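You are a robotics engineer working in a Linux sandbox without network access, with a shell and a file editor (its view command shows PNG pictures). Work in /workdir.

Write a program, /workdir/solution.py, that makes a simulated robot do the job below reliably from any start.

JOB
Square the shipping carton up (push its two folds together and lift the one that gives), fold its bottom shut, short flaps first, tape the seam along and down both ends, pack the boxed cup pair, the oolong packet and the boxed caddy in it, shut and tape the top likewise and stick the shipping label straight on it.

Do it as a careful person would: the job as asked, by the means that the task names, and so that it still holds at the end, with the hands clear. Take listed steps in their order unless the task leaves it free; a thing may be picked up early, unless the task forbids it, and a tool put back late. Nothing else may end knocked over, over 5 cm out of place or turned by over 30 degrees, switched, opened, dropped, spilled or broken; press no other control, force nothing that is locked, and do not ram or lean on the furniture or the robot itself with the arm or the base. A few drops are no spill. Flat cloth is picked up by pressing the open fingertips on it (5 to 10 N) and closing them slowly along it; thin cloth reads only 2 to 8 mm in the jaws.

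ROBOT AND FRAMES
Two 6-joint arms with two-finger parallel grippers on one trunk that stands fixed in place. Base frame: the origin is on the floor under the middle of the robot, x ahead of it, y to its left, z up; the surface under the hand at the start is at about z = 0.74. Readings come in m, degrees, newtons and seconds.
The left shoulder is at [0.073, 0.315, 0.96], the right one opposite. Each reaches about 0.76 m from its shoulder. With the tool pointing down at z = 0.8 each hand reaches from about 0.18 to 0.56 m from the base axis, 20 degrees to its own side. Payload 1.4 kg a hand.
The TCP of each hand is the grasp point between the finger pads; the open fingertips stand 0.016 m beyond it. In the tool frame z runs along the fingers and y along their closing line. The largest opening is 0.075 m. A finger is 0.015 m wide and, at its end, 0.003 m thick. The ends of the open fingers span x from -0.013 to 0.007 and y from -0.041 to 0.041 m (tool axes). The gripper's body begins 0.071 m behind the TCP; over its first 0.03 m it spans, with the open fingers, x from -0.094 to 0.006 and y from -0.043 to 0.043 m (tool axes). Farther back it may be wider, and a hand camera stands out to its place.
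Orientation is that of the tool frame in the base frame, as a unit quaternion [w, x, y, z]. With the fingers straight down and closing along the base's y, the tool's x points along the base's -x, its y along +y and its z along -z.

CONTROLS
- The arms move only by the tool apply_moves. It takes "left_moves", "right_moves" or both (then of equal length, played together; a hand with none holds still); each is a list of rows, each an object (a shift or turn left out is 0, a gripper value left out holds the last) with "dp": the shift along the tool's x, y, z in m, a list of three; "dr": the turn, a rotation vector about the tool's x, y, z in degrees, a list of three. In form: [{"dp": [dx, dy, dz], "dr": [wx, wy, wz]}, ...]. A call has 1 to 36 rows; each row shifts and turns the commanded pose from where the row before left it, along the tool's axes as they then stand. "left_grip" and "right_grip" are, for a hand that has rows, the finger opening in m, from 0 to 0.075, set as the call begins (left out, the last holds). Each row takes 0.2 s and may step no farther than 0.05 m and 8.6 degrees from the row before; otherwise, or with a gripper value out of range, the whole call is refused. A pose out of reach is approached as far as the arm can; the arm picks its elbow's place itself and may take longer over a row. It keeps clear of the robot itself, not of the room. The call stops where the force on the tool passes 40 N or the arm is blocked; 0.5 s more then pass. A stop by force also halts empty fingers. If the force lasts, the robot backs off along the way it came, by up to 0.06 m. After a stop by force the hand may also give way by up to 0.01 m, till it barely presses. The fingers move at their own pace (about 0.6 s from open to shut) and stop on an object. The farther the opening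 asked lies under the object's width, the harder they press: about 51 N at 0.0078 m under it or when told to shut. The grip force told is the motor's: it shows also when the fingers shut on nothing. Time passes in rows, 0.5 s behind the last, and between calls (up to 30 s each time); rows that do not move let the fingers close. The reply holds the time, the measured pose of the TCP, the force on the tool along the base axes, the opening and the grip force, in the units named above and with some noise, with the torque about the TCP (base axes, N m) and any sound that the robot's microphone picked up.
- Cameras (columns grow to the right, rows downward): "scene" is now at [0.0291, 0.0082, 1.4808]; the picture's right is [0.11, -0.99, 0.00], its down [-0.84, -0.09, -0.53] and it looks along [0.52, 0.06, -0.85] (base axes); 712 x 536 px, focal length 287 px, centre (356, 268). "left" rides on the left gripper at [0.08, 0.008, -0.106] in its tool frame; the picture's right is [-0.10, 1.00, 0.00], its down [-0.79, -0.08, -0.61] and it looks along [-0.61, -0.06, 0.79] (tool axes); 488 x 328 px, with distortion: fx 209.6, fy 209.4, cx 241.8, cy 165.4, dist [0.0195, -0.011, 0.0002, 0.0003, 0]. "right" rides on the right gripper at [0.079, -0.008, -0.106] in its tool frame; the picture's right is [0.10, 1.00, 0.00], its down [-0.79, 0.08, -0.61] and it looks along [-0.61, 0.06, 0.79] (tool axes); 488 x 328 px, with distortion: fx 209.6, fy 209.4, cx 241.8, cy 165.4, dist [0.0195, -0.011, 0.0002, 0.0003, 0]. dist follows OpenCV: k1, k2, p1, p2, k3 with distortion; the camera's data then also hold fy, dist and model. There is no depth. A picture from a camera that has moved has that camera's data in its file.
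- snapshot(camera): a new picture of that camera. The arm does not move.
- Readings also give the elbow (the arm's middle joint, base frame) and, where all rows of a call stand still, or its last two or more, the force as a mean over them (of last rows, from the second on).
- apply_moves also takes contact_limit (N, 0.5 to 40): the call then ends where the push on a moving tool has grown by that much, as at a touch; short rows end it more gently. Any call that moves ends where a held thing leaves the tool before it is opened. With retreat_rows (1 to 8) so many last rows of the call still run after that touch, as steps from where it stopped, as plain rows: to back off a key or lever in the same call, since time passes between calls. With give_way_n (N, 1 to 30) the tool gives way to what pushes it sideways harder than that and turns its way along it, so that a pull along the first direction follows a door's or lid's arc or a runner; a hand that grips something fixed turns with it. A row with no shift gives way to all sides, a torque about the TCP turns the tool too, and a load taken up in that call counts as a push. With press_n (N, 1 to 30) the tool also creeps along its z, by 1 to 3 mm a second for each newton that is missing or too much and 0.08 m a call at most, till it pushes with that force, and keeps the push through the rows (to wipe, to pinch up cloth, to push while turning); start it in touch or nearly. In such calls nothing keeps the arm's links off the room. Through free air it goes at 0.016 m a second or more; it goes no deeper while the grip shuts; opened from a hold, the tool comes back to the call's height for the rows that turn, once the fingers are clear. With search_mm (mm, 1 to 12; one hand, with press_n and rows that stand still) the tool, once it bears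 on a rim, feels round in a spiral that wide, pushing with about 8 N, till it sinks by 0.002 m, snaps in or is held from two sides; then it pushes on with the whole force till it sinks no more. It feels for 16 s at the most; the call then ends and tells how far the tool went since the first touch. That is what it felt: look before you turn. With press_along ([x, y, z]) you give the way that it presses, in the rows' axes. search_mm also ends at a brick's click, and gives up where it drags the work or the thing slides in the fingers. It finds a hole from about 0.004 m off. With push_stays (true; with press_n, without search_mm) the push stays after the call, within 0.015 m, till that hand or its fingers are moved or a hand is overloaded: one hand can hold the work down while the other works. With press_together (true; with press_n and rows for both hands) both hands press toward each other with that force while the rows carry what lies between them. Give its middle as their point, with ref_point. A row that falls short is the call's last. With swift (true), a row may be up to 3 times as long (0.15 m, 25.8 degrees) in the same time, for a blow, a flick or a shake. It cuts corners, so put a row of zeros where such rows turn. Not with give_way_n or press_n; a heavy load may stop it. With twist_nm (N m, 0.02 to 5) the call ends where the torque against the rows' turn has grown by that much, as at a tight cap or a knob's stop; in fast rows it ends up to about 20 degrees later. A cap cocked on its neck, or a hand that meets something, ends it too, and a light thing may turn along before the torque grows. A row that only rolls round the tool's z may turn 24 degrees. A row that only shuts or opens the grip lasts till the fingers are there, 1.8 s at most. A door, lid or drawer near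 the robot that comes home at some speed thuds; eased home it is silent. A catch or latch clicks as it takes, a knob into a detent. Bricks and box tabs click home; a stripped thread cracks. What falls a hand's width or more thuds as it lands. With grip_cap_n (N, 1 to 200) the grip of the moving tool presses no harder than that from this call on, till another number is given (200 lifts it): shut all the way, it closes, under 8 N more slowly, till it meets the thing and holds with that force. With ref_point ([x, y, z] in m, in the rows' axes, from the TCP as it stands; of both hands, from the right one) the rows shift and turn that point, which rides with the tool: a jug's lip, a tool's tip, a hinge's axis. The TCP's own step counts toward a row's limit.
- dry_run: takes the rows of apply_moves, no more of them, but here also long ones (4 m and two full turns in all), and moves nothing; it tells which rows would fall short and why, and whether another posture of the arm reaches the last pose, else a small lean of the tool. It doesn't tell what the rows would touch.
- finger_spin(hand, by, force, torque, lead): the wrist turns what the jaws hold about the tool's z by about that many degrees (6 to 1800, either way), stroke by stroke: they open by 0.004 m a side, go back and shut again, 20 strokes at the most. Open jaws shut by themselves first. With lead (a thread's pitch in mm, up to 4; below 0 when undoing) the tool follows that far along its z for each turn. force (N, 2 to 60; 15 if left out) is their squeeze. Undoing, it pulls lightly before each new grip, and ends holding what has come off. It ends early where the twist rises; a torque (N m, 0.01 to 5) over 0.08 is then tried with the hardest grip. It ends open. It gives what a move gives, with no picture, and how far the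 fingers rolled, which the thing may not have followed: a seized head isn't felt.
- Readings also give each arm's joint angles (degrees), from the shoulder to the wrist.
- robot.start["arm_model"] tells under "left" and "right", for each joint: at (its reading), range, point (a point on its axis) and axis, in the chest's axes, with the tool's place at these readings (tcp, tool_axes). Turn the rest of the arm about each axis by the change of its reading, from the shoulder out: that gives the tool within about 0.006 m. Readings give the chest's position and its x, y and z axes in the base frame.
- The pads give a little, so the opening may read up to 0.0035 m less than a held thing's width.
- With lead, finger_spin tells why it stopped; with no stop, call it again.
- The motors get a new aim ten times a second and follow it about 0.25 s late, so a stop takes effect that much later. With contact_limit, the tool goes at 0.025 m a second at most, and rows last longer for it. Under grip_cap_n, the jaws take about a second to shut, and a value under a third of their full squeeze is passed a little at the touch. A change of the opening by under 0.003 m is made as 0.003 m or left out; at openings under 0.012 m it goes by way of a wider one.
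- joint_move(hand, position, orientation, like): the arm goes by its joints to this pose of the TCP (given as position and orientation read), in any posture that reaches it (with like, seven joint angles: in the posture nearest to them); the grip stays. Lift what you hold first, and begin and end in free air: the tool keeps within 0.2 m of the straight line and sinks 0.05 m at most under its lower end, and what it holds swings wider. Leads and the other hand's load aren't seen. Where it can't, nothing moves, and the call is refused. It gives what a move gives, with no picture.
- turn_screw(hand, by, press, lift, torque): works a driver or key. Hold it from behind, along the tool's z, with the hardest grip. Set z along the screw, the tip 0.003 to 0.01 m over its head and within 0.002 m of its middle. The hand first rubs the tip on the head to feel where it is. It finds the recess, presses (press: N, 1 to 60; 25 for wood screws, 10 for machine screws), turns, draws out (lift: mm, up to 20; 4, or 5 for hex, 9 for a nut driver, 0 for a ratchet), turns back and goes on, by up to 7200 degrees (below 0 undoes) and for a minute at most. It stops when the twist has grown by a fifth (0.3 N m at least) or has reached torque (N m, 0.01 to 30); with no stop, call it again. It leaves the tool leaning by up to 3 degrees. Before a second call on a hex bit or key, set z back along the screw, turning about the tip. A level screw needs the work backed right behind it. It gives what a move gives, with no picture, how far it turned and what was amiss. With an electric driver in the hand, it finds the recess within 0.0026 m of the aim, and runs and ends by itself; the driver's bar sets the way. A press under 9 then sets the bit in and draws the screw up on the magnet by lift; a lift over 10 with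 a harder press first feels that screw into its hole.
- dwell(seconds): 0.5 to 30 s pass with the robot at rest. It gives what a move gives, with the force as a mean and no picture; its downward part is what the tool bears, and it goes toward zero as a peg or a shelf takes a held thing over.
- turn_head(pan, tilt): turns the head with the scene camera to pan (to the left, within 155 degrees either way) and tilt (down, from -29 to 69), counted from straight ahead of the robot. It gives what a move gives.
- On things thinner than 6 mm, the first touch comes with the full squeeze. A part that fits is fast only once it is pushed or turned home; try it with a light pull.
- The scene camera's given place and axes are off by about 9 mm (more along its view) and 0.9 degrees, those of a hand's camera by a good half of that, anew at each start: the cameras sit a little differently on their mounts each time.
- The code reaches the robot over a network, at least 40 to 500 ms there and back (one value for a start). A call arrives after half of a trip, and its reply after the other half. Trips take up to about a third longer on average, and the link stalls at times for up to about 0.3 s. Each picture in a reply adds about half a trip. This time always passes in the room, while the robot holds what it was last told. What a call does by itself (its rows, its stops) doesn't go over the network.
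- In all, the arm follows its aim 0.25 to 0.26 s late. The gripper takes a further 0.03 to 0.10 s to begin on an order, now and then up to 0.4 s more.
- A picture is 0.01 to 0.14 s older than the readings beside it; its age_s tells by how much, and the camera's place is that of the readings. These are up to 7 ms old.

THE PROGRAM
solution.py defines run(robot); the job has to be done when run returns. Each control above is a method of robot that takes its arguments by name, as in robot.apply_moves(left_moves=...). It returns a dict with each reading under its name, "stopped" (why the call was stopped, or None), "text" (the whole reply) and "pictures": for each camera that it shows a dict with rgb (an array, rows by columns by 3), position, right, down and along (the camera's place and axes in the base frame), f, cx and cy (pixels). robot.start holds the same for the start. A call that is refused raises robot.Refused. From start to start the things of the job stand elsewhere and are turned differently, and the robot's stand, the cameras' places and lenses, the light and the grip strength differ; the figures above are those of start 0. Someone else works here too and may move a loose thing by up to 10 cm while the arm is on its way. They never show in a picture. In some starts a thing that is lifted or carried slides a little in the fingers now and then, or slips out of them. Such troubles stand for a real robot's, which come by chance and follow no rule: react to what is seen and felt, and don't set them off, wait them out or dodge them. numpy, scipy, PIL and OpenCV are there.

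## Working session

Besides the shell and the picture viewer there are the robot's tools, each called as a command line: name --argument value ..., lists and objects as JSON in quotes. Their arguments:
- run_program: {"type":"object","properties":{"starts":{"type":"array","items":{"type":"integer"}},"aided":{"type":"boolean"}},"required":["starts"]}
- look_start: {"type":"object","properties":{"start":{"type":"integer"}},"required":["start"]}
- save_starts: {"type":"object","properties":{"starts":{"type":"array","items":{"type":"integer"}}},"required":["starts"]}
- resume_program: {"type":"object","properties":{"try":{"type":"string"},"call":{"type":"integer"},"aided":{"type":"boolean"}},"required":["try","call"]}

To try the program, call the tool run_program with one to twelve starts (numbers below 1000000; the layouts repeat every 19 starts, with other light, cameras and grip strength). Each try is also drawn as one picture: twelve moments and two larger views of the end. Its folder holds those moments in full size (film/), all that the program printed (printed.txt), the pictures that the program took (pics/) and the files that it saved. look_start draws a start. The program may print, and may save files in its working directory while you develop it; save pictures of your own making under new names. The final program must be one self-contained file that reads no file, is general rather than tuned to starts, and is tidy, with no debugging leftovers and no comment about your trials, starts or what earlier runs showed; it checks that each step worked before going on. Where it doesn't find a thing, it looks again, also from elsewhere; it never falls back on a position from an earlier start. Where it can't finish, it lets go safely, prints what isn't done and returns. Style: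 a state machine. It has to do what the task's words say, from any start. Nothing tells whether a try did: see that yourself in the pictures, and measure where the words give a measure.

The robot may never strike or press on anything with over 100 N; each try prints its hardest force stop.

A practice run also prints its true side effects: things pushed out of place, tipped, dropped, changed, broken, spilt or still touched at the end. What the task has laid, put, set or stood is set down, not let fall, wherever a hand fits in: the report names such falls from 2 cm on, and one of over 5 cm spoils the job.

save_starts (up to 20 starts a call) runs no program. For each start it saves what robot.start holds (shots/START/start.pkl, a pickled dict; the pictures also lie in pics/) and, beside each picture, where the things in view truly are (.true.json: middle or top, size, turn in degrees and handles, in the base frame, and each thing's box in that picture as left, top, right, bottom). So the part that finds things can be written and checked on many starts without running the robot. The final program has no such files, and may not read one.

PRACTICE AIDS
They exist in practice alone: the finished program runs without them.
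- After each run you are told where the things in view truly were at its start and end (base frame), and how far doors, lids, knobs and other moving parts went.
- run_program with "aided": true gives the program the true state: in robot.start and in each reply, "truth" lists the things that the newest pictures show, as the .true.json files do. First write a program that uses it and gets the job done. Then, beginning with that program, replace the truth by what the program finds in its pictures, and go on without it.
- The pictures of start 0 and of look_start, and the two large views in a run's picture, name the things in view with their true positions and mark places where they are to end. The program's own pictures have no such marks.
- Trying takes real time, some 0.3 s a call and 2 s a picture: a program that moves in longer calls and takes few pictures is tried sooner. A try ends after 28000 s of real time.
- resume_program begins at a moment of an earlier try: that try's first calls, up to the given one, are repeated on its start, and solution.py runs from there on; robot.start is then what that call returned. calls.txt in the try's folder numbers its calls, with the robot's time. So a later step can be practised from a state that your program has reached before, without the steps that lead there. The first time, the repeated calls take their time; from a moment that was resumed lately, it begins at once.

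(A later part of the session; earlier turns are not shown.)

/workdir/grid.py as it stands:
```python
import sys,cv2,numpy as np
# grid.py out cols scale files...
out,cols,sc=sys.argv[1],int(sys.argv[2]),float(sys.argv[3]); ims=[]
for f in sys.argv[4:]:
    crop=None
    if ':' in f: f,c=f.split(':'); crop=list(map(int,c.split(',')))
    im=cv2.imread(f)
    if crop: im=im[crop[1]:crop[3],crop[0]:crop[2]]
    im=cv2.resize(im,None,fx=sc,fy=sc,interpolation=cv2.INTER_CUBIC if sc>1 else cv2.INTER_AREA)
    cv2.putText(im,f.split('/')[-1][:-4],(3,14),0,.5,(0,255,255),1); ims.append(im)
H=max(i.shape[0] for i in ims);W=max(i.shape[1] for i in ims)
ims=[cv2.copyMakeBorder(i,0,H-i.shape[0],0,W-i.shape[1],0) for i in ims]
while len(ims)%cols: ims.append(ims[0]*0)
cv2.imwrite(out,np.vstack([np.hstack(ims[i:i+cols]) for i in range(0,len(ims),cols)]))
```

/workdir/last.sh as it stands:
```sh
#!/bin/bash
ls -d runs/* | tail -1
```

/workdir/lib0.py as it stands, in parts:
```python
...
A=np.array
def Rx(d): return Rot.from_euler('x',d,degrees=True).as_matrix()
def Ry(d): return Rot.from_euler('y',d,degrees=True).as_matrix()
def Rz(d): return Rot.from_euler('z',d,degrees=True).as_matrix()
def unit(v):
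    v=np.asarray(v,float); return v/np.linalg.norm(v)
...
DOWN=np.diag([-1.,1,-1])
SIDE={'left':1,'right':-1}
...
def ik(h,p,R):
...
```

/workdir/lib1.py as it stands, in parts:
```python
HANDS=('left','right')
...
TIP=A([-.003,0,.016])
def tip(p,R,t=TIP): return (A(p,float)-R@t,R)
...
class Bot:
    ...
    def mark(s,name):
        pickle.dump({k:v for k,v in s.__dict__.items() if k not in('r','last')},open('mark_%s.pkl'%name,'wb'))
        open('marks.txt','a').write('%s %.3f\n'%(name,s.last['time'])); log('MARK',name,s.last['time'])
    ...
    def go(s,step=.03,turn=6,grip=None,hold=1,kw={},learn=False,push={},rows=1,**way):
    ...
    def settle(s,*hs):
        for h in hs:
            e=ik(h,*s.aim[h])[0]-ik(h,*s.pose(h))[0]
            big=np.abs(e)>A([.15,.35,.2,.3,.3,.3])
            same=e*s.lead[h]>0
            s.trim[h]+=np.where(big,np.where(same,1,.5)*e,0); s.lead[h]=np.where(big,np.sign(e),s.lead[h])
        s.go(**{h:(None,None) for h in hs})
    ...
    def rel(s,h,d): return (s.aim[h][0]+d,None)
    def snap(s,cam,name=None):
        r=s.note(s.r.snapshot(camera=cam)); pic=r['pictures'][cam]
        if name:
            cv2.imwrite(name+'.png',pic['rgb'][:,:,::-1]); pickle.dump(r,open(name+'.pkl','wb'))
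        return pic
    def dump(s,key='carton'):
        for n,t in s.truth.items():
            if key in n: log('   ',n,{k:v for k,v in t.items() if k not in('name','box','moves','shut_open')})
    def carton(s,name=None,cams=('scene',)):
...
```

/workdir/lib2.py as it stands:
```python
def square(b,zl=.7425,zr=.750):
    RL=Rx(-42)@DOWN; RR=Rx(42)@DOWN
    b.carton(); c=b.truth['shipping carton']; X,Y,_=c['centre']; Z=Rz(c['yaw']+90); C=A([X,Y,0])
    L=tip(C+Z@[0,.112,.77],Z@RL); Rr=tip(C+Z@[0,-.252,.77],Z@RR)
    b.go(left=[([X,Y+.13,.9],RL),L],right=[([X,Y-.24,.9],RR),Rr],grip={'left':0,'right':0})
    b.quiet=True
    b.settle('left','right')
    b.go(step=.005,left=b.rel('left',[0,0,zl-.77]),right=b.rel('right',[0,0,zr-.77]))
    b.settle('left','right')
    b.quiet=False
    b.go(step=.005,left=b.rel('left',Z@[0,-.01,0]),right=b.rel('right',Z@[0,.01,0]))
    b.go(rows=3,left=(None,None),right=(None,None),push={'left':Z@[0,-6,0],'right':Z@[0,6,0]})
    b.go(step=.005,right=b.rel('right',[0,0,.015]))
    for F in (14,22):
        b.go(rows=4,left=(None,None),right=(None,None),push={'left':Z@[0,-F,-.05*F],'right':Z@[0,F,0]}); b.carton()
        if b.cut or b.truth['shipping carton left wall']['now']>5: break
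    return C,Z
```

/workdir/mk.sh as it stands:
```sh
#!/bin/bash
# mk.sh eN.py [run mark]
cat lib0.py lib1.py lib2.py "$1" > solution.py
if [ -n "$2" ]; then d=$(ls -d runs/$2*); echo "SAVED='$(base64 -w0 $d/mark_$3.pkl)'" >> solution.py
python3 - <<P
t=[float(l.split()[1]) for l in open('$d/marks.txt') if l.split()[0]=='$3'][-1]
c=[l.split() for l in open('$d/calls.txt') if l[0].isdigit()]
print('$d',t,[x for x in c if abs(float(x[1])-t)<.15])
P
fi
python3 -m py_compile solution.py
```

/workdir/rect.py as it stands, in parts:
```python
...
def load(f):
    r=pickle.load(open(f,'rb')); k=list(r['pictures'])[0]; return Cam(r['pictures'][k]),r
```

```bash
cd /workdir; cat $(./last.sh)/log.txt
```

```text
   CARTON None front c [0.451, 0.109, 0.742] yaw -90.0 tilt 0 |in [0.408, 0.109, 0.813] -90.0 | bbf=0 btf=0 bw=178 fbf=0 lbf=0 ltf=0 lw=2
t3.6 l [0.4443 0.2323 0.7804] e [-4  1 -1] [ 0.1  0.5 -0.1] F [0.3 0.2 0.7] w 0.0
t3.6 r [ 0.4441 -0.1541  0.7798] e [-4  0 -2] [-0.4  0.3 -0.1] F [0.1 0.5 1.6] w 0.0
t8.9 l [0.4508 0.221  0.754 ] e [ 3 -1  0] [-0.3 -0.7 -0.1] F [ 2.3  0.6 -0.8] w 0.0
t8.9 r [ 0.4528 -0.1446  0.764 ] e [ 5 -1  2] [-0.2 -1.1 -0. ] F [0.9 0.2 1.2] w 0.0
t10.2 l [0.4493 0.2177 0.7548] e [ 1 -4  0] [-0.7 -0.3 -0.2] F [ 3.8  5.4 -1.6] w 0.0
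t10.2 r [ 0.4522 -0.141   0.7639] e [4 3 2] [ 0.1 -1.1  0.1] F [-0.1 -5.6  1.2] w 0.0
t11.8 r [ 0.4436 -0.1418  0.7661] e [ -4   2 -11] [-0.2  1.4  0.1] F [ 0.9 -5.  -2.2] w 0.0
t13.4 l [0.448  0.2145 0.7551] e [ 0 -7  1] [-1.1 -0.3 -0.4] F [ 0.6 12.3  0.4] w 0.0
t13.4 r [ 0.4442 -0.1392  0.7695] e [-4  5 -7] [0.2 1.3 0.1] F [  1.1 -12.7  -0.7] w 0.0
   CARTON None front c [0.448, 0.108, 0.742] yaw -92.0 tilt 0 |in [0.406, 0.109, 0.813] -92.0 | bbf=0 btf=0 bw=176 fbf=0 ftf=0 lbf=0 ltf=0 lw=3
t15.1 l [0.4478 0.2121 0.7559] e [  0 -10   2] [-1.4 -0.3 -0.5] F [ 3.6 21.1  0.2] w 0.0
t15.1 r [ 0.4433 -0.1374  0.7705] e [-5  6 -6] [0.5 1.4 0.4] F [  0.7 -19.3   0.3] w 0.0
   CARTON None front c [0.448, 0.108, 0.742] yaw -92.0 tilt 0 |in [0.405, 0.109, 0.813] -92.0 | bbf=0 btf=0 bw=176 fbf=0 ftf=0 lbf=0 ltf=0 lw=3
t16.1 l [0.4481 0.2141 0.7556] e [ 0 -8  1] [-1.1 -0.4 -0.3] F [ 2.  13.1  0.1] w 0.0
t16.1 r [ 0.4461 -0.1387  0.7764] e [-2  2 -9] [0.2 0.7 0.1] F [  0.  -12.   -1.4] w 0.0
   CARTON t12 front c [0.448, 0.108, 0.742] yaw -91.0 tilt 0 |in [0.406, 0.109, 0.813] -91.0 | bbf=0 btf=0 bw=173 fbf=0 ftf=0 lbf=0 ltf=0 lw=6
t17.4 l [0.4482 0.2149 0.7555] e [ 0 -7  1] [-1.  -0.4 -0.3] F [ 2.1 11.1 -0.3] w 0.0
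t17.4 r [ 0.4464 -0.1363  0.7935] e [ -2  -1 -10] [0.2 0.5 0.1] F [  0.4 -11.7  -1.4] w 0.0
   CARTON t20 front c [0.448, 0.108, 0.742] yaw -91.0 tilt 0 |in [0.406, 0.109, 0.813] -91.0 | bbf=0 btf=0 bw=166 fbf=0 ftf=0 lbf=0 ltf=0 lw=13 rbf=0
t18.9 l [0.4485 0.2157 0.7552] e [ 1 -6  1] [-0.9 -0.4 -0.2] F [ 2.1  9.  -1. ] w 0.0
t18.9 r [ 0.448  -0.1281  0.817 ] e [ 0 -3 -9] [-0.5  0.5  0.1] F [-0.5 -9.7  0.7] w 0.0
   CARTON t30 front c [0.449, 0.108, 0.742] yaw -91.0 tilt 0 |in [0.407, 0.109, 0.813] -91.0 | bbf=0 btf=0 bw=155 fbf=0 ftf=0 lbf=0 ltf=0 lw=24 rbf=0
t20.6 l [0.4486 0.2171 0.7551] e [ 1 -5  1] [-0.8 -0.4 -0.2] F [-0.1  4.6 -2.2] w 0.0
t20.6 r [ 0.4487 -0.1075  0.8504] e [ 1 -5 -5] [-0.5  0.6 -0.5] F [-0.5 -7.3  2.4] w 0.0
   CARTON t45 front c [0.449, 0.108, 0.742] yaw -91.0 tilt 0 |in [0.407, 0.109, 0.813] -91.0 | bbf=0 btf=0 bw=139 fbf=0 ftf=0 lbf=0 ltf=0 lw=40 rbf=0
t22.3 l [0.4494 0.2178 0.7545] e [ 1 -4  0] [-0.5 -0.7 -0.1] F [ 2.8  4.6 -1.5] w 0.0
t22.3 r [ 0.4495 -0.0755  0.8784] e [ 2 -3  0] [ 0.2  0.4 -0.3] F [-1.  -5.   3.1] w 0.0
   CARTON t60 front c [0.449, 0.108, 0.742] yaw -91.0 tilt 0 |in [0.407, 0.109, 0.814] -91.0 | bbf=0 btf=0 bw=121 fbf=0 ftf=0 lbf=0 ltf=0 lw=58 rbf=0
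t24.0 l [0.4493 0.218  0.7546] e [ 1 -4  0] [-0.5 -0.7 -0.1] F [ 2.9  3.9 -0.6] w 0.0
t24.0 r [ 0.4494 -0.0361  0.8948] e [1 2 2] [ 0.9 -0.   0.1] F [-3.3 -4.5  3.9] w 0.0
   CARTON t75 front c [0.449, 0.108, 0.742] yaw -91.0 tilt 0 |in [0.407, 0.108, 0.814] -91.0 | bbf=0 btf=0 bw=102 fbf=0 ftf=0 lbf=0 ltf=0 lw=77 rbf=0 rtf=0
t25.7 l [0.449  0.2185 0.7544] e [ 1 -3  0] [-0.5 -0.7 -0.1] F [ 1.6  1.9 -1.9] w 0.0
t25.7 r [0.4505 0.0037 0.8993] e [3 5 2] [ 1.5 -0.5  0.6] F [-4.3 -2.5  2.6] w 0.0
   CARTON t90 front c [0.449, 0.107, 0.743] yaw -91.0 tilt 1 |in [0.407, 0.107, 0.815] -91.0 | btf=0 bw=85 fbf=0 ftf=0 lbf=0 ltf=0 lw=94 rbf=0 rtf=0 rw=94
t27.4 l [0.4491 0.2186 0.7545] e [ 1 -3  0] [-0.5 -0.6 -0. ] F [ 1.   3.2 -2.3] w 0.0
t27.4 r [0.4516 0.038  0.8934] e [4 3 1] [ 1.1 -0.8  0.2] F [-3.3 -3.5  2.5] w 0.0
   CARTON t105 front c [0.449, 0.107, 0.743] yaw -91.0 tilt 1 |in [0.407, 0.107, 0.815] -91.0 | btf=0 bw=71 fbf=0 ftf=0 lbf=0 ltf=3 lw=108 rbf=0 rtf=0 rw=108
MARK a 27.4
```

```bash
cd /workdir; cat > t.py <<'E'
from lib0 import *
def rng(f):
    xs=[x for x in np.arange(.1,.9,.005) if f(x)>1]
    return '%.2f-%.2f'%(xs[0],xs[-1]) if xs else '    -    '
print('radial range at y=-0.3 (x), tool pitched forward t')
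for z in (.76,.85,.92,.98,1.05,1.12,1.2):
    print(z,'  '.join('t%d %s'%(t,rng(lambda x:ik('right',[x,-.3,z],Ry(-t)@DOWN)[1])) for t in(-30,-15,0,20,45,70,90)))
print('x range at y=0, sideways tilt s, pitch t')
for z in (.76,.85,.92,.98,1.05):
  for t in (0,30):
    print(z,t,'  '.join('s%d %s'%(s,rng(lambda x:ik('right',[x,0,z],Ry(-t)@Rx(s)@DOWN)[1])) for s in(0,20,45,60,75)))
def gunpose(P,az,tau,beta,gl=.2):
    d=A([math.cos(math.radians(az)),math.sin(math.radians(az)),0]); z=A([0,0,1.]); c,s=math.cos(math.radians(tau)),math.sin(math.radians(tau))
    gx=-z*c-d*s; gy=-d*c+z*s; G=np.column_stack([gx,gy,np.cross(gx,gy)])
    return A(P)+G@[-gl,.0335,0],G@Ry(-beta)@DOWN
print('roller x range, travel toward robot')
for z in (.82,.925):
 for y,az in ((0,180),(0,200),(-.1,180),(-.1,200)):
  for beta in (0,20,45,70,90):
    print(z,y,az,'b%d'%beta,'  '.join('tau%d %s'%(tau,rng(lambda x:ik('right',*gunpose([x,y,z],az,tau,beta))[1])) for tau in(-10,0,20,45,60)))
E
python3 t.py
```

```text
radial range at y=-0.3 (x), tool pitched forward t
0.76 t-30 0.10-0.41  t-15 0.10-0.49  t0 0.12-0.55  t20 0.21-0.63  t45 0.31-0.73  t70 0.48-0.80  t90 0.65-0.81
0.85 t-30 0.10-0.37  t-15 0.10-0.46  t0 0.10-0.53  t20 0.10-0.62  t45 0.20-0.73  t70 0.38-0.81  t90 0.60-0.83
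0.92 t-30 0.10-0.29  t-15 0.10-0.40  t0 0.10-0.50  t20 0.10-0.60  t45 0.16-0.71  t70 0.33-0.80  t90 0.50-0.84
0.98 t-30     -      t-15 0.18-0.28  t0 0.13-0.44  t20 0.11-0.57  t45 0.15-0.68  t70 0.25-0.79  t90 0.39-0.83
1.05 t-30     -      t-15     -      t0     -      t20 0.17-0.51  t45 0.15-0.64  t70 0.21-0.76  t90 0.28-0.82
1.12 t-30     -      t-15     -      t0     -      t20     -      t45 0.15-0.59  t70 0.21-0.72  t90 0.23-0.79
1.2 t-30     -      t-15     -      t0     -      t20     -      t45 0.24-0.49  t70 0.21-0.66  t90 0.23-0.75
x range at y=0, sideways tilt s, pitch t
0.76 0 s0 0.10-0.46  s20 0.10-0.51  s45 0.10-0.54  s60 0.15-0.56  s75 0.25-0.57
0.76 30 s0 0.10-0.59  s20 0.10-0.62  s45 0.10-0.64  s60 0.23-0.63  s75 0.31-0.61
0.85 0 s0 0.10-0.44  s20 0.10-0.49  s45 0.10-0.54  s60 0.10-0.56  s75 0.19-0.58
0.85 30 s0 0.10-0.57  s20 0.10-0.61  s45 0.10-0.63  s60 0.15-0.63  s75 0.23-0.62
0.92 0 s0 0.10-0.39  s20 0.10-0.47  s45 0.10-0.52  s60 0.10-0.55  s75 0.13-0.58
0.92 30 s0 0.10-0.54  s20 0.10-0.59  s45 0.10-0.62  s60 0.10-0.62  s75 0.15-0.62
0.98 0 s0 0.10-0.31  s20 0.10-0.43  s45 0.10-0.50  s60 0.10-0.53  s75 0.10-0.57
0.98 30 s0 0.10-0.50  s20 0.10-0.56  s45 0.10-0.60  s60 0.10-0.60  s75 0.10-0.61
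1.05 0 s0     -      s20 0.10-0.35  s45 0.10-0.46  s60 0.10-0.50  s75 0.10-0.55
1.05 30 s0 0.15-0.44  s20 0.10-0.51  s45 0.10-0.56  s60 0.10-0.58  s75 0.10-0.59
roller x range, travel toward robot
0.82 0 180 b0 tau-10     -      tau0     -      tau20     -      tau45     -      tau60     -    
0.82 0 180 b20 tau-10     -      tau0     -      tau20     -      tau45 0.47-0.77  tau60 0.36-0.82
0.82 0 180 b45 tau-10 0.42-0.45  tau0 0.45-0.51  tau20 0.47-0.64  tau45 0.43-0.80  tau60 0.38-0.87
0.82 0 180 b70 tau-10     -      tau0     -      tau20 0.52-0.60  tau45 0.53-0.80  tau60 0.49-0.90
0.82 0 180 b90 tau-10     -      tau0     -      tau20     -      tau45 0.66-0.78  tau60 0.62-0.89
0.82 0 200 b0 tau-10     -      tau0     -      tau20     -      tau45     -      tau60     -    
0.82 0 200 b20 tau-10 0.23-0.39  tau0 0.24-0.44  tau20 0.24-0.54  tau45 0.24-0.66  tau60 0.32-0.72
0.82 0 200 b45 tau-10 0.17-0.34  tau0 0.19-0.42  tau20 0.22-0.56  tau45 0.24-0.73  tau60 0.36-0.81
0.82 0 200 b70 tau-10 0.18-0.25  tau0 0.21-0.36  tau20 0.27-0.56  tau45 0.31-0.77  tau60 0.33-0.87
0.82 0 200 b90 tau-10     -      tau0     -      tau20 0.34-0.55  tau45 0.39-0.79  tau60 0.40-0.89
0.82 -0.1 180 b0 tau-10     -      tau0     -      tau20     -      tau45     -      tau60     -    
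0.82 -0.1 180 b20 tau-10 0.17-0.50  tau0 0.20-0.55  tau20 0.23-0.65  tau45 0.33-0.77  tau60 0.41-0.83
0.82 -0.1 180 b45 tau-10 0.13-0.43  tau0 0.17-0.51  tau20 0.25-0.65  tau45 0.10-0.81  tau60 0.10-0.89
0.82 -0.1 180 b70 tau-10 0.19-0.34  tau0 0.24-0.45  tau20 0.34-0.63  tau45 0.41-0.83  tau60 0.17-0.90
0.82 -0.1 180 b90 tau-10     -      tau0     -      tau20 0.45-0.60  tau45 0.52-0.82  tau60 0.52-0.90
0.82 -0.1 200 b0 tau-10     -      tau0     -      tau20     -      tau45 0.14-0.18  tau60 0.15-0.26
0.82 -0.1 200 b20 tau-10 0.10-0.28  tau0 0.10-0.33  tau20 0.10-0.44  tau45 0.17-0.57  tau60 0.20-0.62
0.82 -0.1 200 b45 tau-10 0.10-0.30  tau0 0.10-0.38  tau20 0.12-0.56  tau45 0.19-0.72  tau60 0.26-0.80
0.82 -0.1 200 b70 tau-10 0.10-0.25  tau0 0.12-0.37  tau20 0.18-0.58  tau45 0.26-0.78  tau60 0.35-0.87
0.82 -0.1 200 b90 tau-10     -      tau0 0.18-0.31  tau20 0.25-0.59  tau45 0.32-0.81  tau60 0.36-0.90
0.925 0 180 b0 tau-10     -      tau0     -      tau20     -      tau45     -      tau60     -    
0.925 0 180 b20 tau-10     -      tau0     -      tau20     -      tau45 0.47-0.74  tau60 0.30-0.81
0.925 0 180 b45 tau-10     -      tau0     -      tau20 0.47-0.58  tau45 0.43-0.76  tau60 0.38-0.85
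0.925 0 180 b70 tau-10     -      tau0     -      tau20     -      tau45 0.53-0.74  tau60 0.49-0.86
0.925 0 180 b90 tau-10     -      tau0     -      tau20     -      tau45 0.66-0.71  tau60 0.62-0.85
0.925 0 200 b0 tau-10     -      tau0     -      tau20     -      tau45     -      tau60     -    
0.925 0 200 b20 tau-10 0.23-0.33  tau0 0.24-0.38  tau20 0.24-0.49  tau45 0.22-0.63  tau60 0.17-0.70
0.925 0 200 b45 tau-10 0.17-0.22  tau0 0.19-0.30  tau20 0.22-0.49  tau45 0.24-0.68  tau60 0.24-0.78
0.925 0 200 b70 tau-10     -      tau0     -      tau20 0.27-0.46  tau45 0.31-0.71  tau60 0.33-0.83
0.925 0 200 b90 tau-10     -      tau0     -      tau20     -      tau45 0.39-0.72  tau60 0.40-0.86
0.925 -0.1 180 b0 tau-10     -      tau0     -      tau20     -      tau45     -      tau60     -    
0.925 -0.1 180 b20 tau-10 0.17-0.43  tau0 0.20-0.50  tau20 0.23-0.61  tau45 0.25-0.74  tau60 0.29-0.81
0.925 -0.1 180 b45 tau-10 0.13-0.25  tau0 0.17-0.39  tau20 0.25-0.59  tau45 0.31-0.77  tau60 0.32-0.86
0.925 -0.1 180 b70 tau-10     -      tau0     -      tau20 0.34-0.54  tau45 0.41-0.77  tau60 0.42-0.89
0.925 -0.1 180 b90 tau-10     -      tau0     -      tau20     -      tau45 0.52-0.76  tau60 0.52-0.89
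0.925 -0.1 200 b0 tau-10     -      tau0     -      tau20     -      tau45     -      tau60     -    
0.925 -0.1 200 b20 tau-10 0.10-0.12  tau0 0.10-0.15  tau20 0.10-0.16  tau45     -      tau60     -    
0.925 -0.1 200 b45 tau-10     -      tau0     -      tau20 0.12-0.43  tau45 0.21-0.67  tau60 0.28-0.77
0.925 -0.1 200 b70 tau-10     -      tau0     -      tau20 0.18-0.45  tau45 0.26-0.72  tau60 0.30-0.84
0.925 -0.1 200 b90 tau-10     -      tau0     -      tau20 0.34-0.40  tau45 0.32-0.75  tau60 0.36-0.88
```

```bash
cd /workdir; cat > e9.py <<'E'
def run(robot):
    b=Bot(robot)
    C,Z=square(b)
    def at(th,r=.142,dy=0,tilt=42,t=TIP):
        a=math.radians(th); return tip(C+Z@[0,dy-.1-r*math.cos(a),.7435+r*math.sin(a)],Z@Rx(tilt)@DOWN,t)
    L0=b.aim['left'][0]
    def step(th,F,dy=0,**k):
        t=math.radians(th); d=Z@unit([0,.2+.14*math.cos(t),-.14*math.sin(t)])
        g=k.pop('grip',None)
        b.go(step=.012,left=(L0+Z@[0,dy,0],None),right=at(th,dy=dy,**k),push={'left':-F*d*[1,1,0],'right':F*d},grip=g); b.carton('t%d'%th)
    for th,F in((12,14),(20,12),(30,9),(45,6),(60,4)): step(th,F)
    step(75,3,-.03,grip={'right':.035},t=A([-.003,0,.004]),r=.144)
    step(90,3,-.06,t=A([-.003,0,.004]),r=.144)
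    step(112,2,-.09,t=A([-.003,0,.006]),r=.144)
    b.mark('a')
    b.snap('left','fork')
    b.go(step=.012,left=b.rel('left',[0,.02,.012]),right=at(120,.144,-.09,36,A([-.003,0,.008])),push={'left':[0,0,0],'right':[0,0,-5]}); b.carton()
    b.go(left=([.3,.4,.9],DOWN))
    for top in(130,150,170):
        b.go(step=.012,right=[at(th,.144,-.09,30,A([-.003,0,.01])) for th in range(120,top+1,10)],push={'right':[0,0,-3]}); b.carton('o%d'%top)
        if top==150: b.snap('left','fork2')
        b.go(step=.012,right=[at(th,.146,-.09,36,A([-.003,0,.008])) for th in range(top,115,-10)],push={'right':[0,0,-1]}); b.carton()
        if top<150: continue
        b.go(step=.012,right=[at(th,.15,-.09,42,A([-.003,0,.006])) for th in range(110,49,-10)],push={'right':[0,0,0]}); b.carton('r%d'%top)
        robot.dwell(seconds=10); b.carton()
        break
    b.mark('b')
E
./mk.sh e9.py
```

```text
(no output)
```

run_program --starts '[2]' --aided true

```text
start 2: the program ran to its end; ended at 57 s after 45 calls; force stops 2, the hardest at 40 N; side effects: none; picture: runs/014_start2/film.png
truly, at the start (base frame, m): shipping carton middle [0.451, 0.109, 0.742], turned -90.0 degrees; boxed cup pair middle [0.312, 0.384, 0.759], turned -35.0 degrees; shipping carton inside top [0.408, 0.109, 0.813], turned -90.0 degrees; oolong packet middle [0.453, 0.318, 0.757], turned 132.0 degrees; boxed caddy middle [0.554, 0.417, 0.76], turned -129.0 degrees; shipping label middle [0.628, -0.335, 0.815], turned -90.0 degrees; shipping carton back bottom flap middle [0.366, -0.03, 0.751], turned to 0.0 degrees (shut 90.0, open 0.0); millstone lid middle [0.345, 0.51, 0.752], turned 90.0 degrees; shipping carton back wall middle [0.45, -0.031, 0.751], turned to 178.0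 degrees (shut 90.0, open 0.0); shipping carton front bottom flap middle [0.367, 0.109, 0.742], turned to 0.0 degrees (shut 90.0, open 0.0); millstone bowl middle [0.475, 0.524, 0.771], turned -30.0 degrees; shipping carton left bottom flap middle [0.371, 0.14, 0.748], turned to 0.0 degrees (shut 90.0, open 0.0); shipping carton left wall middle [0.451, 0.139, 0.748], turned to 2.0 degrees (shut 90.0, open 0.0); infuser basket middle [0.335, 0.6, 0.758], turned 90.0 degrees; shipping carton back top flap middle [0.534, -0.031, 0.751], turned to 0.0 degrees (shut 90.0, open 0.0); shipping carton left top flap middle [0.531, 0.139, 0.748], turned to 0.0 degrees (shut 90.0, open 0.0)
truly, at the end (base frame, m): shipping carton middle [0.454, 0.051, 0.742], turned -90.0 degrees; boxed cup pair middle [0.312, 0.384, 0.759], turned -35.0 degrees; shipping carton inside top [0.412, 0.051, 0.813], turned -90.0 degrees; oolong packet middle [0.453, 0.318, 0.757], turned 132.0 degrees; boxed caddy middle [0.554, 0.417, 0.76], turned -129.0 degrees; shipping label middle [0.628, -0.335, 0.815], turned -90.0 degrees; shipping carton right wall middle [0.455, -0.057, 0.813], turned to 84.7 degrees (shut 90.0, open 0.0); red tape gun middle [0.422, -0.293, 0.769], turned -2.0 degrees; shipping carton right bottom flap middle [0.375, -0.058, 0.813], turned to -0.0 degrees (shut 90.0, open 0.0); shipping carton right top flap middle [0.535, -0.056, 0.813], turned to -0.0 degrees (shut 90.0, open 0.0); millstone lid middle [0.345, 0.51, 0.752], turned 90.0 degrees; shipping carton back wall middle [0.454, 0.038, 0.885], turned to 95.3 degrees (shut 90.0, open 0.0); shipping carton back bottom flap middle [0.37, 0.038, 0.885], turned to 0.0 degrees (shut 90.0, open 0.0); shipping carton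 back top flap middle [0.538, 0.039, 0.885], turned to 0.0 degrees (shut 90.0, open 0.0); infuser basket middle [0.335, 0.6, 0.758], turned 90.0 degrees; millstone bowl middle [0.475, 0.524, 0.771], turned -30.0 degrees
truly, parts that move: shipping carton back bottom flap turns from 90 (shut) to 0 (open) degrees: 0 at the start, 0 to 0 on the way, 0 at the end; shipping carton back wall turns from 90 (shut) to 0 (open) degrees: 178 at the start, 45 to 178 on the way, 95.3 at the end; shipping carton front bottom flap turns from 90 (shut) to 0 (open) degrees: 0 at the start, 0 to 0.1 on the way, 0.1 at the end; shipping carton left bottom flap turns from 90 (shut) to 0 (open) degrees: 0 at the start, 0 to 0 on the way, 0 at the end; shipping carton left wall turns from 90 (shut) to 0 (open) degrees: 2 at the start, 2 to 135 on the way, 119.7 at the end; shipping carton back top flap turns from 90 (shut) to 0 (open) degrees: 0 at the start, 0 to 0 on the way, 0 at the end; shipping carton left top flap turns from 90 (shut) to 0 (open) degrees: 0 at the start, 0 to 1.1 on the way, 1.1 at the end; shipping carton front top flap turns from 90 (shut) to 0 (open) degrees: 0 at the start, 0 to 0 on the way, 0 at the end
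```

```bash
cd /workdir; tail -n 32 $(./last.sh)/log.txt
```

```text
   CARTON t45 front c [0.449, 0.108, 0.742] yaw -91.0 tilt 0 |in [0.407, 0.109, 0.813] -91.0 | bbf=0 btf=0 bw=139 fbf=0 ftf=0 lbf=0 ltf=0 lw=40 rbf=0
t22.4 l [0.4491 0.2178 0.7545] e [ 1 -4  0] [-0.6 -0.5 -0. ] F [ 2.7  4.9 -1.5] w 0.0
t22.4 r [ 0.4497 -0.0767  0.8775] e [ 2 -4 -1] [ 0.1  0.6 -0.4] F [-0.6 -5.2  3.2] w 0.0
   CARTON t60 front c [0.449, 0.108, 0.742] yaw -91.0 tilt 0 |in [0.407, 0.109, 0.814] -91.0 | bbf=0 btf=0 bw=121 fbf=0 ftf=0 lbf=0 ltf=0 lw=58 rbf=0
t23.9 l [0.4536 0.2025 0.7551] e [ 6 11  1] [ 0.4 -1.   0.3] F [1.9 8.  0.7] w 0.0
t23.9 r [ 0.4488 -0.0626  0.8842] e [ 1 -2 -1] [ 0.1  0.5 -0.3] F [-0.4 -2.6  2.4] w 0.035
   CARTON t75 front c [0.451, 0.094, 0.742] yaw -92.0 tilt 0 |in [0.409, 0.095, 0.814] -92.0 | bbf=0 btf=0 bw=102 fbf=0 ftf=0 lbf=0 ltf=0 lw=77 rbf=0 rtf=0
  >> stopped in row 4 (left hand): the force on the tool passed its limit at 40 N (the readings are from after the stop); the commanded pose is now the measured one
t25.1 l [0.4558 0.194  0.7545] e [0 0 0] [0. 0. 0.] F [-0.3  0.2 -0.6] w 0.0
t25.1 r [ 0.4505 -0.0582  0.8871] e [0 0 0] [0. 0. 0.] F [ 0.2 -1.3 -0.3] w 0.035
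   CARTON t90 front c [0.452, 0.081, 0.743] yaw -93.0 tilt 0 |in [0.41, 0.083, 0.814] -93.0 | bbf=0 btf=0 bw=94 fbf=0 ftf=0 lbf=0 ltf=0 lw=85 rbf=0 rtf=0
  >> stopped in row 7 (left hand): the force on the tool passed its limit at 40 N (the readings are from after the stop); the commanded pose is now the measured one
t27.0 l [0.4603 0.1713 0.7556] e [0 0 0] [0. 0. 0.] F [ 0.3 -0.7  0.6] w 0.0
t27.0 r [ 0.4523 -0.0378  0.8836] e [0 0 0] [0. 0. 0.] F [ 0.1 -1.3  1. ] w 0.035
   CARTON t112 front c [0.454, 0.055, 0.742] yaw -93.0 tilt 0 |in [0.412, 0.057, 0.813] -93.0 | btf=0 bw=75 fbf=0 ftf=0 lbf=0 ltf=0 lw=104 rbf=0 rtf=0 rw=104
MARK a 27.0
t28.6 l [0.4594 0.1945 0.7622] e [-1  3 -5] [-0.   0.5  0.2] F [ 0.1  0.4 -1.8] w 0.0
t28.6 r [ 0.4499 -0.0097  0.873 ] e [ 2  4 -2] [ 1.1 -0.4  0.2] F [-3.8 -0.6  5.9] w 0.0353
   CARTON None front c [0.454, 0.055, 0.742] yaw -93.0 tilt 0 | bbf=0 btf=0 bw=63 fbf=0 ftf=0 lbf=0 ltf=0 lw=116 rbf=0 rtf=0 rw=116
t31.5 l [0.302  0.4059 0.9015] e [2 6 1] [ 0.3 -0.3 -0.2] F [2.5 0.1 0.4] w 0.0
t33.3 r [0.4522 0.0125 0.8629] e [4 6 0] [ 1.6 -1.2  0.1] F [-3.6 -1.2  3.6] w 0.0353
   CARTON o130 front c [0.454, 0.055, 0.742] yaw -93.0 tilt 0 | bbf=0 btf=0 bw=52 fbf=0 ftf=0 lw=127 rbf=0 rtf=0 rw=127
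t35.2 r [ 0.4492 -0.0096  0.872 ] e [ 1  3 -4] [ 0.6 -0.1  0.2] F [3.5 1.9 2. ] w 0.035
   CARTON None front c [0.453, 0.048, 0.742] yaw -92.0 tilt 0 | bbf=0 btf=0 bw=59 fbf=0 ftf=0 lw=120 rbf=0 rtf=0 rw=120
t38.3 r [0.4593 0.0386 0.8491] e [11  0 25] [ 2.5 -1.8 -0.7] F [-4.7 -6.4 11.1] w 0.0353
   CARTON o150 front c [0.457, 0.065, 0.742] yaw -91.0 tilt 0 |in [0.415, 0.066, 0.813] -91.0 | bbf=0 btf=0 bw=45 fbf=0 ftf=0 lw=135 rbf=0 rtf=0 rw=135
t41.5 r [ 0.4491 -0.0085  0.8728] e [ 1  4 -4] [1.  0.  0.4] F [2.8 2.2 1.4] w 0.035
   CARTON None front c [0.454, 0.051, 0.742] yaw -90.0 tilt 0 |in [0.412, 0.051, 0.813] -90.0 | bbf=0 btf=0 bw=60 fbf=0 ftf=0 lw=119 rbf=0 rtf=0 rw=119
t46.6 r [ 0.4497 -0.1827  0.8592] e [ 2 -1 -4] [-0.8 -0.1  0.3] F [-0.1 -1.1  0.8] w 0.035
   CARTON r150 front c [0.454, 0.051, 0.742] yaw -90.0 tilt 0 |in [0.412, 0.051, 0.813] -90.0 | bbf=0 btf=0 bw=95 fbf=0 rbf=0 rtf=0
   CARTON None front c [0.454, 0.051, 0.742] yaw -90.0 tilt 0 |in [0.412, 0.051, 0.813] -90.0 | bbf=0 btf=0 bw=95 fbf=0 rbf=0 rtf=0
MARK b 46.6
```

```bash
cd /workdir; d=$(./last.sh); python3 grid.py tmp/a.png 3 1.5 $d/t112_s.png:200,150,520,400 $d/o130_s.png:200,150,520,400 $d/o150_s.png:200,150,520,400 $d/r150_s.png:200,150,520,400  $d/fork2.png:60,0,380,250; python3 -c "
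import pickle
r=pickle.load(open('$d/o150_s.pkl','rb'))
for t in r['truth']:
    if 'carton' in t['name'] or 'ool' in t['name']: print({k:v for k,v in t.items() if k in('name','centre','pivot','now','handles')})
"
```

```text
{'name': 'shipping carton', 'centre': [0.457, 0.065, 0.742]}
{'name': 'shipping carton inside'}
{'name': 'oolong packet', 'centre': [0.453, 0.318, 0.757]}
{'name': 'shipping carton right wall', 'centre': [0.456, 0.014, 0.794], 'pivot': [0.454, -0.034, 0.743], 'now': 135.0}
{'name': 'shipping carton right top flap', 'centre': [0.535, 0.012, 0.794], 'handles': [[0.563, 0.011, 0.794]], 'pivot': [0.5, 0.013, 0.794], 'now': -0.0}
{'name': 'shipping carton right bottom flap', 'centre': [0.376, 0.016, 0.794], 'handles': [[0.348, 0.0, 0.778]], 'pivot': [0.411, 0.015, 0.794], 'now': -0.0}
{'name': 'shipping carton back wall', 'centre': [0.459, 0.165, 0.844], 'pivot': [0.457, 0.065, 0.842], 'now': 45.0}
{'name': 'shipping carton front top flap', 'centre': [0.541, 0.064, 0.742], 'handles': [[0.568, 0.063, 0.742]], 'pivot': [0.505, 0.064, 0.742], 'now': 0.0}
{'name': 'shipping carton front bottom flap', 'centre': [0.373, 0.067, 0.742], 'handles': [[0.346, 0.1, 0.742]], 'pivot': [0.409, 0.067, 0.742], 'now': 0.1}
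{'name': 'shipping carton back top flap', 'centre': [0.543, 0.163, 0.844], 'handles': [[0.57, 0.162, 0.844]], 'pivot': [0.507, 0.164, 0.844], 'now': 0.0}
{'name': 'shipping carton back bottom flap', 'centre': [0.375, 0.167, 0.844], 'handles': [[0.347, 0.135, 0.844]], 'pivot': [0.411, 0.166, 0.844], 'now': 0.0}
{'name': 'shipping carton left wall', 'centre': [0.46, 0.216, 0.792], 'pivot': [0.461, 0.265, 0.842], 'now': 135.0}
{'name': 'carton leaflet', 'centre': [0.656, 0.065, 0.886]}
```

View /workdir/tmp/a.png

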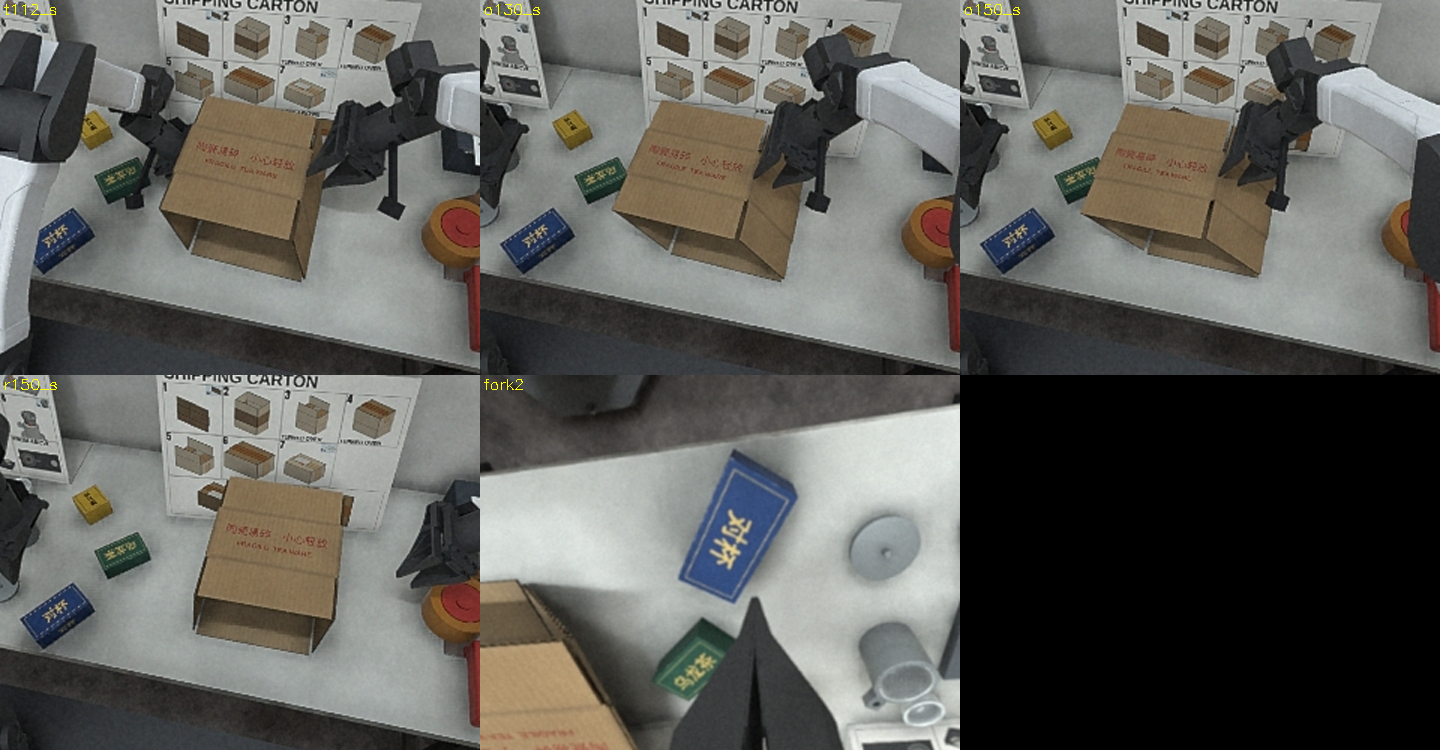

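```bash
cd /workdir; cat > t.py <<'E'
from lib0 import *
def tip(p,R,t=A([-.003,0,.016])): return (A(p,float)-R@t,R)
for span in (90,180):
  res=[]
  for s in (45,55,65,75,85,90):
    for t0 in range(0,181,15):
      for roll in (-90,0,90,180):
        m=99
        for x in (.36,.46):
          for yc in (-.03,.05):
            for k in np.linspace(0,1,7):
              z=.81+.1*np.sin(np.pi*min(.5,k)) if span==90 else .86+.05*np.sin(np.pi*k)
              for h,sg in SIDE.items():
                R=Ry(span*k-t0)@Rx(-sg*s)@DOWN@Rz(sg*roll)
                m=min(m,ik(h,*tip([x,yc+sg*.103,z],R))[1])
        res.append((round(m,1),s,t0,roll))
  print(span,sorted(res)[::-1][:14])
E
python3 t.py
```

```text
90 [(np.float64(-3.8), 65, 60, -90), (np.float64(-5.1), 55, 60, -90), (np.float64(-9.0), 45, 60, -90), (np.float64(-12.4), 75, 60, 0), (np.float64(-13.6), 65, 60, 0), (np.float64(-14.1), 75, 75, 0), (np.float64(-14.7), 75, 75, -90), (np.float64(-16.1), 65, 60, 90), (np.float64(-16.6), 55, 60, 90), (np.float64(-16.8), 85, 75, 0), (np.float64(-17.0), 65, 45, -90), (np.float64(-17.6), 65, 75, 0), (np.float64(-17.8), 75, 60, 90), (np.float64(-18.5), 75, 60, -90)]
180 [(np.float64(-43.0), 75, 90, -90), (np.float64(-47.0), 90, 165, 90), (np.float64(-47.0), 90, 105, 180), (np.float64(-47.0), 90, 75, 180), (np.float64(-47.0), 90, 15, -90), (np.float64(-49.1), 85, 75, 0), (np.float64(-49.2), 90, 135, 180), (np.float64(-49.2), 90, 45, -90), (np.float64(-51.0), 90, 135, 90), (np.float64(-51.0), 90, 45, 180), (np.float64(-51.7), 75, 105, -90), (np.float64(-52.3), 65, 105, -90), (np.float64(-54.6), 85, 75, -90), (np.float64(-54.7), 90, 165, 180)]
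```

```bash
cd /workdir; cat >> lib2.py <<'E'
def roll_poses(c,half,phi,Z=np.eye(3),s=72,t=35):
    return {h:tip(A(c)+Z@[0,sg*half,0],Z@Ry(-t)@Rx(-sg*s)@DOWN@Rz(-sg*phi)) for h,sg in SIDE.items()}
def multi(ps): return {h:[p[h] for p in ps] for h in HANDS}
E
cat > e10.py <<'E'
def run(robot):
    b=Bot(robot)
    c=A([.454,.045,.813]); ph=20
    b.go(grip={'left':0,'right':0},**multi([roll_poses(c+[0,0,.1],.16,ph),roll_poses(c,.125,ph)]))
    b.settle('left','right'); b.carton('a')
    b.go(step=.008,**roll_poses(c,.1035,ph))
    b.go(rows=3,left=(None,None),right=(None,None),push={'left':[0,-6,0],'right':[0,6,0]}); b.carton('b')
    c2=A([.42,.02,.90])
    b.go(step=.015,**roll_poses(c2,.1035,ph)); b.carton('c')
    b.go(turn=6,**multi([roll_poses(c2,.1035,ph+k) for k in (15,30,45)])); b.carton('d')
    b.go(turn=6,**multi([roll_poses(c2,.1035,ph+k) for k in (60,75,90)])); b.carton('e')
    b.mark('a')
    b.go(step=.008,**roll_poses(c2-[0,0,.043],.1035,ph+90)); b.carton('f')
    b.go(rows=3,left=(None,None),right=(None,None),push={'left':[0,0,0],'right':[0,0,0]})
    b.go(step=.01,**roll_poses(c2-[0,0,.043],.14,ph+90)); b.carton('g'); b.dump()
    b.mark('b')
E
./mk.sh e10.py 014 b
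```

```text
runs/014_start2 46.6 [['42', '46.6', 's', 'apply_moves'], ['43', '46.6', 's', 'snapshot']]
```

resume_program --try "014_start2" --call 43 --aided true

```text
start 2: the program ran to its end; ended at 68 s after 17 calls; force stops 2, the hardest at 40 N; side effects: none; picture: runs/015_start2/film.png
truly, at the start (base frame, m): shipping carton middle [0.451, 0.109, 0.742], turned -90.0 degrees; boxed cup pair middle [0.312, 0.384, 0.759], turned -35.0 degrees; shipping carton inside top [0.408, 0.109, 0.813], turned -90.0 degrees; oolong packet middle [0.453, 0.318, 0.757], turned 132.0 degrees; boxed caddy middle [0.554, 0.417, 0.76], turned -129.0 degrees; shipping label middle [0.628, -0.335, 0.815], turned -90.0 degrees; shipping carton back bottom flap middle [0.366, -0.03, 0.751], turned to 0.0 degrees (shut 90.0, open 0.0); millstone lid middle [0.345, 0.51, 0.752], turned 90.0 degrees; shipping carton back wall middle [0.45, -0.031, 0.751], turned to 178.0 degrees (shut 90.0, open 0.0); shipping carton front bottom flap middle [0.367, 0.109, 0.742], turned to 0.0 degrees (shut 90.0, open 0.0); millstone bowl middle [0.475, 0.524, 0.771], turned -30.0 degrees; shipping carton left bottom flap middle [0.371, 0.14, 0.748], turned to 0.0 degrees (shut 90.0, open 0.0); shipping carton left wall middle [0.451, 0.139, 0.748], turned to 2.0 degrees (shut 90.0, open 0.0); infuser basket middle [0.335, 0.6, 0.758], turned 90.0 degrees; shipping carton back top flap middle [0.534, -0.031, 0.751], turned to 0.0 degrees (shut 90.0, open 0.0); shipping carton left top flap middle [0.531, 0.139, 0.748], turned to 0.0 degrees (shut 90.0, open 0.0)
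truly, at the end (base frame, m): shipping carton middle [0.358, 0.029, 0.859], turned -92.0 degrees; boxed cup pair middle [0.312, 0.384, 0.759], turned -35.0 degrees; shipping carton inside top [0.43, 0.027, 0.901], turned -92.0 degrees; oolong packet middle [0.453, 0.318, 0.757], turned 132.0 degrees; boxed caddy middle [0.554, 0.417, 0.76], turned -129.0 degrees; shipping label middle [0.628, -0.335, 0.815], turned -90.0 degrees; shipping carton right wall middle [0.426, -0.08, 0.859], turned to 86.1 degrees (shut 90.0, open 0.0); shipping carton left wall middle [0.434, 0.124, 0.859], turned to 86.1 degrees (shut 90.0, open 0.0); shipping carton left bottom flap middle [0.434, 0.124, 0.939], turned to 0.0 degrees (shut 90.0, open 0.0); shipping carton right top flap middle [0.426, -0.079, 0.779], turned to -0.0 degrees (shut 90.0, open 0.0); shipping carton right bottom flap middle [0.426, -0.079, 0.939], turned to -0.0 degrees (shut 90.0, open 0.0); shipping carton left top flap middle [0.434, 0.123, 0.779], turned to 1.1 degrees (shut 90.0, open 0.0); shipping carton back wall middle [0.501, 0.015, 0.859], turned to 93.9 degrees (shut 90.0, open 0.0); shipping carton front bottom flap middle [0.358, 0.029, 0.943], turned to 0.1 degrees (shut 90.0, open 0.0); shipping carton front top flap middle [0.358, 0.029, 0.775], turned to 0.0 degrees (shut 90.0, open 0.0); red tape gun middle [0.422, -0.293, 0.769], turned -2.0 degrees
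truly, parts that move: shipping carton back bottom flap turns from 90 (shut) to 0 (open) degrees: 0 at the start, 0 to 0 on the way, 0 at the end; shipping carton back wall turns from 90 (shut) to 0 (open) degrees: 178 at the start, 45 to 178 on the way, 93.9 at the end; shipping carton front bottom flap turns from 90 (shut) to 0 (open) degrees: 0 at the start, 0 to 0.1 on the way, 0.1 at the end; shipping carton left bottom flap turns from 90 (shut) to 0 (open) degrees: 0 at the start, 0 to 0 on the way, 0 at the end; shipping carton left wall turns from 90 (shut) to 0 (open) degrees: 2 at the start, 2 to 135 on the way, 86.1 at the end; shipping carton back top flap turns from 90 (shut) to 0 (open) degrees: 0 at the start, 0 to 0.8 on the way, 0.8 at the end; shipping carton left top flap turns from 90 (shut) to 0 (open) degrees: 0 at the start, 0 to 1.1 on the way, 1.1 at the end; shipping carton front top flap turns from 90 (shut) to 0 (open) degrees: 0 at the start, 0 to 0 on the way, 0 at the end
```

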